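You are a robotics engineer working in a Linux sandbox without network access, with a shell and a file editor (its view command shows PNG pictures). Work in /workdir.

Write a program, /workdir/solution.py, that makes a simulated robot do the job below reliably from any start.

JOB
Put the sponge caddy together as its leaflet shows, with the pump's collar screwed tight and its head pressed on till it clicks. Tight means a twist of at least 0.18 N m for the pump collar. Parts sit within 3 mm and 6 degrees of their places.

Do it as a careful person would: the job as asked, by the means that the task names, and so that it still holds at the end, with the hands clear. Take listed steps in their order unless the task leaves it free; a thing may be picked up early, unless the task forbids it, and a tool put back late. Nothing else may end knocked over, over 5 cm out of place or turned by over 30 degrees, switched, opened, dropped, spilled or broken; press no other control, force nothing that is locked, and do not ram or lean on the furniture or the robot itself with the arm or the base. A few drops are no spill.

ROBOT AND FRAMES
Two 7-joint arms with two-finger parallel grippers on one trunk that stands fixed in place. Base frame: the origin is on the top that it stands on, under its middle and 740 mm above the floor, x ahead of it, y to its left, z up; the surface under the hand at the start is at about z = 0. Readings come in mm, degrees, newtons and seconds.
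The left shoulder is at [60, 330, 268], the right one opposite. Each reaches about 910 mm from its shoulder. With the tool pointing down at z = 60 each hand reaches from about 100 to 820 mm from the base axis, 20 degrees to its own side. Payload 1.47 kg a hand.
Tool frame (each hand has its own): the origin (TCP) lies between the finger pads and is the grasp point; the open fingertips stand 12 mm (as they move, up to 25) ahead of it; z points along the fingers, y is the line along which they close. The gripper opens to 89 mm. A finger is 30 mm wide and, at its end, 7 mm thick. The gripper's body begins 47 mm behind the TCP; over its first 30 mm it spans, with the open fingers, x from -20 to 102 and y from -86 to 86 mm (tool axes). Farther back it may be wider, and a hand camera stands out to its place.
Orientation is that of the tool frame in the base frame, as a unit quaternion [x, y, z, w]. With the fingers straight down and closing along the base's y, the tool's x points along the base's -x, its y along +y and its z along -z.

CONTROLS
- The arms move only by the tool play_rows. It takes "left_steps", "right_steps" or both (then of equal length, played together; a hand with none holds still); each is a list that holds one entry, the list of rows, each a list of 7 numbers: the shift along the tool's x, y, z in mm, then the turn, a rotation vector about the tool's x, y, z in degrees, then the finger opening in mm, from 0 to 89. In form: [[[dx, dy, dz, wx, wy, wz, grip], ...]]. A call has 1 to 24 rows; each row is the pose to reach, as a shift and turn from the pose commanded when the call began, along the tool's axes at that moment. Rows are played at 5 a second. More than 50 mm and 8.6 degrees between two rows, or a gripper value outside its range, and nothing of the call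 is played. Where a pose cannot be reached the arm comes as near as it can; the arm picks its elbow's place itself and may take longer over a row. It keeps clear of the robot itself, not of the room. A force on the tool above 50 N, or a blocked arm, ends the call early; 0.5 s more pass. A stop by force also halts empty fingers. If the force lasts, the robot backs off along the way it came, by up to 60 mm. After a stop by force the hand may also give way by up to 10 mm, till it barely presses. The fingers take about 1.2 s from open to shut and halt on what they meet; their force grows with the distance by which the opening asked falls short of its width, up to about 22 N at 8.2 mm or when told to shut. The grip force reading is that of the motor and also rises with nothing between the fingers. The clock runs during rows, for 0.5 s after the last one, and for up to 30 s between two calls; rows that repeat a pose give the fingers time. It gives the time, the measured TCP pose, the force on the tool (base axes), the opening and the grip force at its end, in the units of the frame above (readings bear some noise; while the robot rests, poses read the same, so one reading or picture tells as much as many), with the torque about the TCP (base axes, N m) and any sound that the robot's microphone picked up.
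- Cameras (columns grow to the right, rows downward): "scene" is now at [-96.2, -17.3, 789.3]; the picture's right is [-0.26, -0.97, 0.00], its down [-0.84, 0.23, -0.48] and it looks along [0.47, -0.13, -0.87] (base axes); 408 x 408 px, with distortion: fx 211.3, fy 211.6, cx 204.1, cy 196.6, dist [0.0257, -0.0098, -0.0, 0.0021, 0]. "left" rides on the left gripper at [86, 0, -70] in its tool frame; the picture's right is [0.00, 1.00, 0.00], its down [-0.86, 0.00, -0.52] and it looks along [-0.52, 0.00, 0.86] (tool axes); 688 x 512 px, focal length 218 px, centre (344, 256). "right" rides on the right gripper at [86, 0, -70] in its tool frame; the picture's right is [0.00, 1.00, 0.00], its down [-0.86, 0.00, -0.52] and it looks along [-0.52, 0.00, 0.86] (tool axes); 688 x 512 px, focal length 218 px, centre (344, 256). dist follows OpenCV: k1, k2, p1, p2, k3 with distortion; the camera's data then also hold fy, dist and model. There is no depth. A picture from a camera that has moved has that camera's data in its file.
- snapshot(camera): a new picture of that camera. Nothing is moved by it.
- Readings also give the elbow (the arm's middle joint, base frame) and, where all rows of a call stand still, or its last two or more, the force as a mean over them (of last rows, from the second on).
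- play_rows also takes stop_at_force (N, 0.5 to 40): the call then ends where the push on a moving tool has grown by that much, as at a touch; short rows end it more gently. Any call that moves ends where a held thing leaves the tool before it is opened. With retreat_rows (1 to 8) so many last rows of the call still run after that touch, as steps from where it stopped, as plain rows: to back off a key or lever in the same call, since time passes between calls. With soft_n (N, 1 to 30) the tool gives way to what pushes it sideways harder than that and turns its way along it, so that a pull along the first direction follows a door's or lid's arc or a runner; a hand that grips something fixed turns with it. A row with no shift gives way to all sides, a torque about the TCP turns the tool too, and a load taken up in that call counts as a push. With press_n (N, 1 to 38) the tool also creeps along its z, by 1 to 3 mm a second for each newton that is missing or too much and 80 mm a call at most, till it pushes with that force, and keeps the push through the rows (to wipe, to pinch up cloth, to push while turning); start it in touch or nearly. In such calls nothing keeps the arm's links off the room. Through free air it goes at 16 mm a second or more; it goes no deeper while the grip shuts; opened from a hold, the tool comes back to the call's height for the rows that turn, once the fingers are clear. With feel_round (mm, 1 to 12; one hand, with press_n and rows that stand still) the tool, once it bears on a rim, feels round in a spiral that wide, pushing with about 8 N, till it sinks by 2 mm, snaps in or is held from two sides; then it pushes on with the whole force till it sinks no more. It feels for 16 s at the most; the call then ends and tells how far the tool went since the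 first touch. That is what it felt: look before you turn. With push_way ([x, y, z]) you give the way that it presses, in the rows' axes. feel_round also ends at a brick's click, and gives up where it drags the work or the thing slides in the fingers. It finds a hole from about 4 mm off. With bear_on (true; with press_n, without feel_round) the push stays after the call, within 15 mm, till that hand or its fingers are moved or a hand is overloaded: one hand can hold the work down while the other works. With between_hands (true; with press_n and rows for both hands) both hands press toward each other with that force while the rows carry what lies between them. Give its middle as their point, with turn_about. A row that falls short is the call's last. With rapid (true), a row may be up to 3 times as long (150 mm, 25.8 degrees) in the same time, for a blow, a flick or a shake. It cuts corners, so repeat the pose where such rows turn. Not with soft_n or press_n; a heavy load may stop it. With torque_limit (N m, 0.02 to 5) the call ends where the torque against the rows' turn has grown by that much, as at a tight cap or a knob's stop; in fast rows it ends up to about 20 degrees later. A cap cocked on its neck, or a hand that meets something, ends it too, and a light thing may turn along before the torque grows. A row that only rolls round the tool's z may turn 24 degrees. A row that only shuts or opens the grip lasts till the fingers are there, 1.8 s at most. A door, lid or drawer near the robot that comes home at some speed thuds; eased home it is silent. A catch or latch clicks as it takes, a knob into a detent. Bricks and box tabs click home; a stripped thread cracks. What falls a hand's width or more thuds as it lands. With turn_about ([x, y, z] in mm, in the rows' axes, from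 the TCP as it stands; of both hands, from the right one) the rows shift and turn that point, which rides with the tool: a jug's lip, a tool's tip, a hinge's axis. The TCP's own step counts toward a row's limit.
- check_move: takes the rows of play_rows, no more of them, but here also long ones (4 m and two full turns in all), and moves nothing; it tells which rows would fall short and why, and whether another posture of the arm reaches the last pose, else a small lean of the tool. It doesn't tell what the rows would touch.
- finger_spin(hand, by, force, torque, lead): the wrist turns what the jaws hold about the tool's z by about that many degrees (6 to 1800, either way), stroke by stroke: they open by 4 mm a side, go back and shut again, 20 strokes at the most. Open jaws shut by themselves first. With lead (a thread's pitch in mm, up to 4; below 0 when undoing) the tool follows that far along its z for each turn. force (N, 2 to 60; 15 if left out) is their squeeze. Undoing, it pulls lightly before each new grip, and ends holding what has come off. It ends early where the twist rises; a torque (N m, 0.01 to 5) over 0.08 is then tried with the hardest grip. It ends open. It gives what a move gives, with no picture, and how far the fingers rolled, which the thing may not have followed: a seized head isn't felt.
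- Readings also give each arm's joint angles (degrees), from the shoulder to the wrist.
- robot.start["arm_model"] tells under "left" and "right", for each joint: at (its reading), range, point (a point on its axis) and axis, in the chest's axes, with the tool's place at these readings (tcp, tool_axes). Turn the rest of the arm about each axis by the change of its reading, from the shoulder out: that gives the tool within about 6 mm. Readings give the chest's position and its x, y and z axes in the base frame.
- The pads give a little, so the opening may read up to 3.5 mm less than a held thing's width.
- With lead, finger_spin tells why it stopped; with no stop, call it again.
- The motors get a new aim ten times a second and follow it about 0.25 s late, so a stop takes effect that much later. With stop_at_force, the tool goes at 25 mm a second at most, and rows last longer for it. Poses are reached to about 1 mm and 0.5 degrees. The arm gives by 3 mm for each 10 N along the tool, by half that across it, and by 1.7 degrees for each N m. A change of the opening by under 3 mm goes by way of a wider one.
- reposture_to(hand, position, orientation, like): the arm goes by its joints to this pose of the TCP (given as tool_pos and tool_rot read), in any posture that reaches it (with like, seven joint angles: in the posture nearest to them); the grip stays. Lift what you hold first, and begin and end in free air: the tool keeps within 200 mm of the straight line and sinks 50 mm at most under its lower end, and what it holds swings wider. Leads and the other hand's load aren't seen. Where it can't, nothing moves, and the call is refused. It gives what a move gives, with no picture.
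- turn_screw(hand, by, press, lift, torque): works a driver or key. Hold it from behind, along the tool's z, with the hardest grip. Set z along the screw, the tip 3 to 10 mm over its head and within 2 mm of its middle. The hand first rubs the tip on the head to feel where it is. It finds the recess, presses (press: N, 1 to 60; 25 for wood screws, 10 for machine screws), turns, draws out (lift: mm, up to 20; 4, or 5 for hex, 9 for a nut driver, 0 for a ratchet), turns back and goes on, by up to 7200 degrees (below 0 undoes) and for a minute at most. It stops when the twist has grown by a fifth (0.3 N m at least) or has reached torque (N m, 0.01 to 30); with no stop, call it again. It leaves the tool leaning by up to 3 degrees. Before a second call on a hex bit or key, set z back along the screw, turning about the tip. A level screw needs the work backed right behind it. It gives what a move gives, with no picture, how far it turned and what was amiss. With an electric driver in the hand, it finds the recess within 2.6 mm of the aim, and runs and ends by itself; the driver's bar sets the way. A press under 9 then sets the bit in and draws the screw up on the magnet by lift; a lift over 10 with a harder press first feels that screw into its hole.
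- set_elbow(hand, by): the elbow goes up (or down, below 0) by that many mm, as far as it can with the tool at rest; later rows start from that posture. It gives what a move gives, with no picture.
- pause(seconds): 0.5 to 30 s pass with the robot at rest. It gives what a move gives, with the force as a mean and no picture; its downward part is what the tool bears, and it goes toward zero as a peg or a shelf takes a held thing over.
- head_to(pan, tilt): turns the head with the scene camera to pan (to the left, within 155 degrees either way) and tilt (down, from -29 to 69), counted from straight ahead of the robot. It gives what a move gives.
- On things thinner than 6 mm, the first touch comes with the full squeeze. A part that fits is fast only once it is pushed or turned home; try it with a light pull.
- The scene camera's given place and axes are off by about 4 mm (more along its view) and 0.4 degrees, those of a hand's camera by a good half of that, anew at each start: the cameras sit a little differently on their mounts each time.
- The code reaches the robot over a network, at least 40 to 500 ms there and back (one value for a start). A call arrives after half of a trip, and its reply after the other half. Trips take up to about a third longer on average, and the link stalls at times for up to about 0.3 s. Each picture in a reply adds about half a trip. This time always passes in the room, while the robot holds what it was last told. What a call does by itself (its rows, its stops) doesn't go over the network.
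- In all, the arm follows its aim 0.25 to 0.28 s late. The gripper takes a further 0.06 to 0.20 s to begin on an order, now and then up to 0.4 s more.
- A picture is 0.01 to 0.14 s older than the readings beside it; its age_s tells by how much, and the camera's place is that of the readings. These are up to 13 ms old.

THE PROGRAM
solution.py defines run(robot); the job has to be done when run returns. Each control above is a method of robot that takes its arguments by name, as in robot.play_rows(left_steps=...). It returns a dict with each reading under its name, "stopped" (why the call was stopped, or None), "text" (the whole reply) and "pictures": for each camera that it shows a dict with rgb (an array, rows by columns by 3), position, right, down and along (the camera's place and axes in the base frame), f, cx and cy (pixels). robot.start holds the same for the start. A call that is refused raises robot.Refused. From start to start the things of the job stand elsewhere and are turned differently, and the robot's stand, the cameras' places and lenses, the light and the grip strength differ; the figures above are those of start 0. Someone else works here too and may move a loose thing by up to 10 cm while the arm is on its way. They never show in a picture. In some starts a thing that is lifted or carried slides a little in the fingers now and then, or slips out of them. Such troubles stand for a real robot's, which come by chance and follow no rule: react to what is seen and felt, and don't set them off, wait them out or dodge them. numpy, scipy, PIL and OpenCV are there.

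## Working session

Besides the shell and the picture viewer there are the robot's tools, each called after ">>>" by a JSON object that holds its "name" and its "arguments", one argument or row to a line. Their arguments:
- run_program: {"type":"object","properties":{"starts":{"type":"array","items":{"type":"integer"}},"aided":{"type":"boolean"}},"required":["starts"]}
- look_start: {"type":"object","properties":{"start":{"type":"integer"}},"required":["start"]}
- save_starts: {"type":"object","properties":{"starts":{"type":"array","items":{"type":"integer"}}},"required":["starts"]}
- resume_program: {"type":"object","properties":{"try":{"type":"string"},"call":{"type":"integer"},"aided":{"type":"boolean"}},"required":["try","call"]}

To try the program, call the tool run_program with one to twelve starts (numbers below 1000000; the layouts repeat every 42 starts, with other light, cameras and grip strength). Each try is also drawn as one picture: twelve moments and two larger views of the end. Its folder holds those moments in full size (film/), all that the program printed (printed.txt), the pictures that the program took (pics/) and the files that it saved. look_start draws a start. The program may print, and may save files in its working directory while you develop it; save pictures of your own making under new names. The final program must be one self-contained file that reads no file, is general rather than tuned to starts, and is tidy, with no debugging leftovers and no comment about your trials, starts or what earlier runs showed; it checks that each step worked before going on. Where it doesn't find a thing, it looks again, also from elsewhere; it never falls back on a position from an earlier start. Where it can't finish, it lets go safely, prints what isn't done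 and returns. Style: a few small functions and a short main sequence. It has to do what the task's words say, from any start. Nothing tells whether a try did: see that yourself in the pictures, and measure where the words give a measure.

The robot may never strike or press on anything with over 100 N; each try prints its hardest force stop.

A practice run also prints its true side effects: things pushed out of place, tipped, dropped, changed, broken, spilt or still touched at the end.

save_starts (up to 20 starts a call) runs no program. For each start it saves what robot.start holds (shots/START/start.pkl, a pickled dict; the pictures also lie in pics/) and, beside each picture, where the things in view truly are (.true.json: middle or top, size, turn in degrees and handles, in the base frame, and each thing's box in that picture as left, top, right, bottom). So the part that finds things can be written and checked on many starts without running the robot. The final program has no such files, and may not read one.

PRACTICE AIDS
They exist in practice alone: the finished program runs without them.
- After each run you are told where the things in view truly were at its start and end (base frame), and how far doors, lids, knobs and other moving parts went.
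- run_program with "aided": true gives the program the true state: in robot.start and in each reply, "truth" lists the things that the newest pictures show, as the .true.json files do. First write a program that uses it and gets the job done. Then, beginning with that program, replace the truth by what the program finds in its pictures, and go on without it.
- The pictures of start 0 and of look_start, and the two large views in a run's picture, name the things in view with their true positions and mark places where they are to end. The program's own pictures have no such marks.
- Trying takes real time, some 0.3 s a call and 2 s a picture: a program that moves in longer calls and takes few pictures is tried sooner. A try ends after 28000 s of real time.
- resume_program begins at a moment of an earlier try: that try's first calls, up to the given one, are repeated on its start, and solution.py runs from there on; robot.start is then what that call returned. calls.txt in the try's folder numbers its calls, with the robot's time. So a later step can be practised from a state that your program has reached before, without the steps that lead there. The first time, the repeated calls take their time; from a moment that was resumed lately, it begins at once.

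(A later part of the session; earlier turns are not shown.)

```bash
cd /workdir; ls; wc -l dev/s*.py
```

```text
dev
pics
runs
shots
solution.py
start0
   144 dev/s0_head.py
   271 dev/s1_shapes.py
   302 dev/s2_vision.py
   173 dev/s3_arm.py
   240 dev/s4_scene.py
   217 dev/s5_plan.py
   210 dev/s6_cell.py
   369 dev/s7_job.py
   188 dev/s8_main.py
  2114 total
```

```bash
cd /workdir/dev; cat s0_head.py s1_shapes.py
```

```text
"""Puts the sponge caddy together in the order of its leaflet.

The hand cameras find the parts by matching edge and colour models. Every move is checked against a
height map of the table before it is made. Each part is looked at again before it is gripped, in the
fingers, and in its place. Lengths are in mm and angles in degrees; a pose is a 4 x 4 matrix.
"""
from copy import copy
from dataclasses import dataclass, replace
from functools import cache, cached_property, partial
from itertools import product

import cv2
import numpy as np
from scipy import ndimage
from scipy.spatial.transform import Rotation

X, Y, Z = (1, 0, 0), (0, 1, 0), (0, 0, 1)
UP = np.array(Z, float)
NOWHERE = np.zeros((0, 3))
CHANCE = np.random.default_rng(0)


class Failed(Exception):
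    """A step did not work."""


class Refused(Failed):
    """The robot did not take a call."""


class Missing(Failed):
    """A thing has to be looked for."""

    def __init__(self, thing, why):
        super().__init__(f"the {thing.name} {why}")
        thing.lost = True


# ---------------------------------------------------------------- poses

def pose(xyz=(0, 0, 0), yaw=0.0, rot=None):
    """One pose, or many if the arguments are arrays."""
    rot = spin(UP, yaw) if rot is None else rot
    out = np.zeros(np.broadcast_shapes(np.shape(xyz)[:-1], np.shape(rot)[:-2]) + (4, 4))
    out[..., :3, :3], out[..., :3, 3], out[..., 3, 3] = rot, xyz, 1
    return out


def spin(axis, angle):
    """The rotation about a unit axis, for one angle or an array of them."""
    k = np.cross(np.eye(3), axis)
    a = np.radians(angle)[..., None, None]
    return np.eye(3) + np.sin(a) * k + (1 - np.cos(a)) * (k @ k)


def rotation(vector):
    vector = np.asarray(vector, float)
    return Rotation.from_rotvec(vector.reshape(-1, 3), degrees=True).as_matrix().reshape(vector.shape + (3,))


def rotvec(matrix):
    return Rotation.from_matrix(matrix).as_rotvec(degrees=True)


def tidy(matrix):
    """The rotation nearest to a matrix with rounded entries."""
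    return Rotation.from_matrix(matrix).as_matrix()


def aligning(goal, way):
    """The least rotation that turns one direction into the goal."""
    return Rotation.align_vectors([goal], [way])[0].as_matrix()


def inv(frame):
    return np.linalg.inv(frame)


def apply(frame, points):
    return np.atleast_2d(points) @ np.swapaxes(frame[..., :3, :3], -1, -2) + frame[..., None, :3, 3]


def shifted(frame, by):
    return pose(by) @ frame


def nudged(frame, steps, basis):
    """The frame shifted and turned by steps (..., 6) along and about the axes of the pose basis."""
    return basis @ pose(steps[..., :3], rot=rotation(steps[..., 3:])) @ inv(basis) @ frame


def apart(first, second):
    """The distance and the angle between two poses."""
    return norm(first[:3, 3] - second[:3, 3]), norm(rotvec(first[:3, :3].T @ second[:3, :3]))


def between(first, second, share):
    turn = rotation(share * rotvec(first[:3, :3].T @ second[:3, :3]))
    return pose(first[:3, 3] + share * (second - first)[:3, 3], rot=first[:3, :3] @ turn)


def downward(yaw, tilt=0.0):
    """The tool pointing down with its camera toward yaw, then its fingers tilted toward the camera's side."""
    return spin(UP, yaw) @ np.diag([1.0, -1, -1]) @ spin((0, 1, 0), tilt)


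def yaw_of(frame):
    return np.degrees(np.arctan2(frame[..., 1, 0] - frame[..., 0, 1], frame[..., 0, 0] + frame[..., 1, 1]))


def wrap(angle, period=360):
    return (angle + period / 2) % period - period / 2


def norm(vectors):
    return np.linalg.norm(vectors, axis=-1)


def unit(vectors):
    return vectors / np.maximum(norm(vectors), 1e-9)[..., None]


def lattice(*axes):
    return np.stack(np.meshgrid(*axes, indexing="ij"), -1).reshape(-1, len(axes)).astype(float)


def span(reach, step):
    count = int(round(reach / step))
    return step * np.arange(-count, count + 1)


def divide(low, high, step):
    count = max(1, int(round((high - low) / step)))
    return low + (np.arange(count) + 0.5) * (high - low) / count


def thinned(points, step):
    """The first point in each cube of this size."""
    return points[np.unique(np.floor(points / step) @ (1e8, 1e4, 1), return_index=True)[1]]


def some(points, count):
    """So many of the points, evenly picked."""
    return points[((np.arange(count) + 0.5) * len(points) / count).astype(int)]


# ---------------------------------------------------------------- shapes

@dataclass
class Box:
    x: tuple
    y: tuple
    z: tuple

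    def corners(self):
        return lattice(self.x, self.y, self.z)

    def holds(self, points):
        low, high = np.transpose([self.x, self.y, self.z])
        return np.all((points > low) & (points < high), -1)

    def skin(self, step):
        limits = [self.x, self.y, self.z]
        points = lattice(*[np.linspace(low, high, int(np.ceil((high - low) / step)) + 1) for low, high in limits])
        return points[~self.holds(points)]

    def creases(self, step):
        limits = [self.x, self.y, self.z]
        for axis, way in enumerate(np.eye(3)):
            along = divide(*limits[axis], step)
            for corner in lattice(*[(0,) if k == axis else limits[k] for k in range(3)]):
                yield corner + along[:, None] * way, np.tile(way, (len(along), 1))

    def contours(self, eye, step):
        return ()


class Turned:
    """A turned body: an outline of (radius, height) pairs round the z axis of its frame."""

    def __init__(self, outline, frame=np.eye(4)):
        self.outline, self.frame = np.array(outline, float), frame

    def corners(self):
        radius, heights = self.outline[:, 0].max(), self.outline[:, 1]
        return apply(self.frame, lattice((-radius, radius), (-radius, radius), (heights.min(), heights.max())))

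    def holds(self, points):
        local = apply(inv(self.frame), points)
        radius, height = np.hypot(local[..., 0], local[..., 1]), local[..., 2]
        inside = np.zeros(radius.shape, bool)
        for (r0, z0), (r1, z1) in zip(self.outline, np.roll(self.outline, -1, 0)):
            if z0 != z1:
                inside ^= ((z0 > height) != (z1 > height)) & (radius < r0 + (height - z0) * (r1 - r0) / (z1 - z0))
        return inside

    def creases(self, step):
        ways = unit(np.roll(self.outline, -1, 0) - self.outline)
        for (radius, height), bend in zip(self.outline, np.sum(ways * np.roll(ways, 1, 0), 1)):
            if radius > 0 and bend < 0.8:
                a = divide(0, 2 * np.pi, min(step / radius, 0.4))
                ring = np.column_stack([radius * np.cos(a), radius * np.sin(a), np.full(len(a), height)])
                yield apply(self.frame, ring), unit(np.cross(UP, ring)) @ self.frame[:3, :3].T

    def contours(self, eye, step):
        """Where the sight lines from the eye graze the outside."""
        eye = apply(inv(self.frame), eye)[0]
        for start, end in zip(self.outline, self.outline[1:]):
            way = unit(end - start)
            if way[1] > 0.1:
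                radius, height = (start + divide(0, norm(end - start), step)[:, None] * way).T
                cos = (start[0] + way[0] / way[1] * (eye[2] - start[1])) / max(np.hypot(*eye[:2]), 1e-6)
                for side in (-1, 1) if abs(cos) < 0.97 else ():
                    a = np.arctan2(eye[1], eye[0]) + side * np.arccos(cos)
                    out = np.array([np.cos(a), np.sin(a), 0])
                    yield (apply(self.frame, radius[:, None] * out + height[:, None] * UP),
                           np.tile(self.frame[:3, :3] @ (way[0] * out + way[1] * UP), (len(radius), 1)))


def joined(pieces):
    pieces = list(pieces) or [(NOWHERE, NOWHERE)]
    return np.vstack([piece[0] for piece in pieces]), np.vstack([piece[1] for piece in pieces])


def rod(start, end, radius):
    way = np.subtract(end, start, dtype=float)
    return Turned([(0, 0), (radius, 0), (radius, norm(way)), (0, norm(way))], pose(start, rot=aligning(way, UP)))


def tube(x, y, inner, outer, z):
    return Turned([(inner, z[0]), (outer, z[0]), (outer, z[1]), (inner, z[1])], pose((x, y, 0)))


class Shape:
    """A rigid thing made of solids. It looks the same after a turn by period about z (0: after any).

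    Its first paint is the one at the point mark. When it has fallen over, one of the directions lies is up.
    Let go at the angle leans, it settles upright."""

    def __init__(self, paints, solids, period=360, mark=None, lies=(), leans=0):
        self.paints, self.solids, self.period = tuple(paints.split()), solids, period
        self.lies, self.leans = lies, leans
        corners = np.vstack([solid.corners() for solid in solids])
        self.low, self.high = corners.min(0), corners.max(0)
        self.middle, self.size = (self.low + self.high) / 2, self.high - self.low
        self.mark = self.middle if mark is None else np.array(mark, float)
        self.step = np.clip(self.size.max() / 30, 2, 4)
        self.sketched = {}

    def twin(self, frame, like):
        """Of the poses that look the same as this one, the one nearest to like."""
        turn = yaw_of(inv(frame) @ like)
        return frame @ pose(yaw=turn - wrap(turn, self.period) if self.period else turn)

    def twins(self, frame):
        """Poses that look the same as this one; of a round thing on its side, one has a level y axis."""
        first = np.degrees(np.arctan2(frame[2, 1], frame[2, 0])) if not self.period and frame[2, 2] < 0.99 else 0
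        return frame @ pose(yaw=first + np.arange(0, 360, self.period or 15))

    def holds(self, points):
        return np.any([solid.holds(points) for solid in self.solids], 0)

    @cached_property
    def cells(self):
        """Which cubic millimetres are filled, with an empty border."""
        cells = np.zeros(np.ceil(self.size).astype(int) + 2, bool)
        for solid in self.solids:
            corners = solid.corners() - self.low + 1
            block = tuple(slice(int(a), int(np.ceil(b))) for a, b in zip(corners.min(0), corners.max(0)))
            cells[block] |= solid.holds(np.moveaxis(np.mgrid[block], 0, -1) + self.low - 0.499)
        return cells

    @cached_property
    def core(self):
        return ndimage.minimum_filter(self.cells, 3)

    @cached_property
    def filling(self):
        return np.argwhere(self.cells) + self.low - 0.5

    @cached_property
    def skin(self):
        return thinned(np.argwhere(self.cells & ~self.core) + self.low - 0.5, 1.4)

    @cached_property
    def hull(self):
        """A few points that stand for the whole thing when it is checked against obstacles."""
        return thinned(np.vstack([self.creases[0], self.skin]), np.clip(self.size.max() / 12, 6, 12))

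    @cached_property
    def creases(self):
        """Points on the sharp edges and the edges' directions there."""
        points, ways = joined(crease for solid in self.solids for crease in solid.creases(self.step))
        first = np.where(np.abs(ways[:, 2:]) > 0.9, (1.0, 0, 0), unit(np.cross(ways, UP)))
        second = np.cross(ways, first)
        around = np.radians(np.arange(15, 360, 30))
        filled = sum(self.holds(points + 0.3 * (np.cos(a) * first + np.sin(a) * second)) * 1 for a in around)
        sharp = (filled > 0) & (filled < 12) & (filled != 6)
        return points[sharp], ways[sharp]

    def lying(self, up):
        """The pose on a table with this direction up."""
        return pose((0, 0, -min(np.vstack([self.creases[0], self.skin]) @ unit(np.array(up)))), rot=aligning(UP, up))

    @cached_property
    def rests(self):
        """The poses in which the thing can be on a table, upright first."""
        return [np.eye(4)] + [self.lying(up) for up in self.lies]

    @cached_property
    def leanings(self):
        ups = spin(UP, np.arange(0, self.period or 1, 90)) @ spin(Y, self.leans) @ UP
        return [self.lying(up) for up in ups if self.leans]

    def edges(self, eye):
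        """The edge points that can be seen from the eye (in the shape's frame), and their directions."""
        points, ways = joined([self.creases, *(line for solid in self.solids for line in solid.contours(eye, self.step))])
        seen = ~self.hides(points, eye)
        return points[seen], ways[seen]

    def hides(self, points, eye):
        """Whether the shape lies between each point and the eye."""
        ways = unit(eye - points) + 1e-9
        cuts = np.sort([(self.low - points) / ways, (self.high - points) / ways], 0)
        near, far = np.maximum(cuts[0].max(1), 0.5), np.minimum(cuts[1].min(1), norm(eye - points))
        hidden = near < far
        if hidden.any():
            along = np.linspace(near[hidden], far[hidden], int((far - near).max()) + 2).T
            samples = points[hidden, None] + along[..., None] * ways[hidden, None]
            index = tuple(np.moveaxis((samples - self.low + 1).astype(int), -1, 0))
            deep = self.core[index].any(1)
            unsure = self.cells[index] & ~deep[:, None]
            unsure[unsure] = self.holds(samples[unsure])
            hidden[hidden] = deep | unsure.any(1)
        return hidden

    def sketch(self, direction):
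        """How it looks from one of DIRECTIONS: points on edges, a step along them, inside and just outside."""
        if direction not in self.sketched:
            eye = self.middle + 300 * DIRECTIONS[direction]
            points, ways = self.edges(eye)
            aside = 4 * unit(np.cross(ways, eye - points))
            beside = np.vstack([points + aside, points - aside])
            outside = beside[~self.hides(2 * beside - eye, eye)]
            self.sketched[direction] = np.vstack([some(points, EDGES), some(points + ways, EDGES),
                                                  some(self.filling, PATCHES), some(outside, PATCHES)], dtype="f4")
        return self.sketched[direction]


EDGES, PATCHES = 64, 28
SIDE, TOP = (1, 0, 0), (0, 0, -1)
DIRECTIONS = unit(Box((-1, 1), (-1, 1), (-1, 1)).skin(0.4))

BASE = Shape("cream", [
    Box((-113.6, 113.6), (-50.1, 51), (2.3, 7.6)),
    *[Box(x, (-50.1, 50.1), (7.6, 54)) for x in ((-48.9, -43.2), (43.2, 48.9))],
    *[Box(x, (-50.1, 36), (7.6, 26.5)) for x in ((-43.2, -39.1), (39.1, 43.2))],
    *[Box(x, y, (low, 54)) for x in ((-43.2, 19.3), (24.7, 43.2)) for y, low in (((36, 50.1), 7.6), ((-50.1, -36), 26.1))],
    Box((19.3, 24.7), (41.3, 50.1), (7.6, 54)), Box((19.3, 24.7), (-50.1, -41.3), (26.1, 54)),
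    Box((19.3, 24.7), (36, 41.3), (7.6, 30)), Box((19.3, 24.7), (-41.3, -36), (26.1, 30)),
    *[Turned([(26.9, 7.6), (31, 7.6), (31, 35.8), (28.5, 35.8), (26.9, 34.3)], pose((x, 0, 0))) for x in (-81.5, 81.5)],
    *[tube(x, 40.6, 4.8, 8.5, (7.6, 36)) for x in (-98, 98)]])
PAN = Shape("slate", [
    Box((-38.1, 38.1), (-28.7, 55), (0.7, 3.2)), Box((-35.1, 35.1), (52.7, 55), (3.2, 12.7)),
    *[Box(x, (-28.7, 55), (3.2, 12.7)) for x in ((-38.1, -35.1), (35.1, 38.1))], Box((-37.5, 37.5), (55, 56.5), (2.4, 10.9)),
    Box((-43.8, 43.8), (-32.6, -28.7), (0.7, 20.8)), Box((-6.7, 6.7), (-56, -32.6), (1.2, 18.8))],
    mark=(0, 12, 8), lies=[(0, -0.09, -1)], leans=60)
GRID = Shape("steel slate", [Box((-42, 42), (-35, 35), (0, 3.7)), Box((-5.2, 5.2), (-11, 11), (3.7, 31.9))], 180,
             mark=(0, 0, 3), lies=[(0, -0.78, -0.63), (0.62, 0, -0.78)], leans=55)
DIVIDER = Shape("teal", [Box((-2, 2), (-40, 40), (0, 50))], 180, lies=[SIDE])
FLASK = Shape("amber", [Turned([(0, 0), (24.5, 0), (26, 1.5), (26, 85.5), (22, 91.5), (13.5, 96.5), (13.5, 111.8),
                                (10.2, 111.8), (10.2, 90), (0, 90)])], 0, lies=[SIDE])
PUMP = Shape("white", [Turned([(0, 0), (2.5, 0), (2.5, 59), (4, 59), (7.9, 63), (7.9, 90), (13, 90), (13, 92.4), (7.9, 92.4),
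                               (7.9, 109.4), (3.9, 109.4), (3.9, 131.7), (0, 131.7)])], 0,
             mark=(0, 0, 90), lies=[(1, 0, 0.11)])
COLLAR = Shape("black", [Turned([(14.4, 0), (17.5, 0), (17.5, 17.6), (16.8, 19), (8.5, 19), (8.5, 16.5), (14.4, 16.5)])], 0,
               lies=[SIDE, TOP], leans=30)
HEAD = Shape("black", [Turned([(3.9, 0), (11.4, 0), (11.4, 13.5), (13.2, 13.5), (13.2, 19.8), (0, 21), (0, 12), (3.9, 12)]),
                       rod((12, 0, 17), (40, 0, 17), 3.4)], mark=(0, 0, 12),
             lies=[(-0.25, 0.96, 0.16), (-0.25, -0.96, 0.16), TOP], leans=20)
POT = Shape("teal", [Turned([(0, 0), (25.9, 0), (25.9, 47.8), (22.8, 47.8), (22.8, 4), (0, 4)])], 0, lies=[SIDE, TOP])
BRUSH = Shape("wood bristle", [Turned([(0, 0), (19.6, 0), (19, 25.5), (20.4, 25.5), (20.4, 36), (11, 44), (10.6, 50),
                                       (12.8, 56), (15.9, 61), (15.9, 73), (14.6, 76), (12, 78.2), (7, 79.6), (0, 80)])],
              0, lies=[(1, 0, -0.07)])
RAIL = Shape("teal steel", [*[rod((x, 0, 0), (x, 0, 120), 4) for x in (-98, 98)],
                            *[rod((x * 98, 0, 120), (x * 83, 0, 135), 4) for x in (-1, 1)],
                            rod((-83, 0, 135), (83, 0, 135), 4), rod((-30, 0, 135), (30, 0, 135), 7)], 180,
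             mark=(0, 0, 135), lies=[(0, 1, 0.02)])
RAIL_BLOCK = Shape("wood", [Box((-120, 120), (-30, 30), (0, 34))], 180)
DIVIDER_BLOCK = Shape("wood", [Box((-24, 24), (-30, 30), (0, 22))], 180)
PUMP_STAND = Shape("wood", [Turned([(0, 0), (30, 0), (30, 8), (19.5, 10), (19.5, 100), (9, 100), (9, 8), (0, 8)])], 0)
LEAFLET = Shape("white", [Box((-210, 210), (-2, 2), (0, 302))], lies=[(0, -0.49, 0.87)])
TRAY = Shape("red", [Box((-68, 68), (-50, 50), (0, 22))], 180)


def fingertip(opening):
    """How far the fingertips stand ahead of the grasp point."""
    return np.sqrt(55 ** 2 - (opening / 2 - 8.5) ** 2) - 29.7


def hand_boxes(opening):
    """The fingers, and the rest of the hand, as boxes in the tool frame."""
    half, tip = opening / 2, fingertip(opening)

    def pair(x, y, z):
        return [Box(x, y, z), Box(x, (-y[1], -y[0]), z)]

    return (pair((-15, 15), (half, half + 7), (tip - 39, tip))
            + pair((-10, 10), (half + 7, half + 13), (tip - 40, tip - 9))
            + pair((-16, 16), (half + 2, half + 24), (tip - 58, tip - 39)),
            pair((-16, 16), (max(half - 12, 0), half + 42), (-90, tip - 56))
            + [Box((-22, 22), (-45, 45), (-77, -47)), Box((-40, 40), (-55, 55), (-130, -62))])


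CAMERA_BOX = Box((40, 116), (-23, 23), (-115, -55))
```

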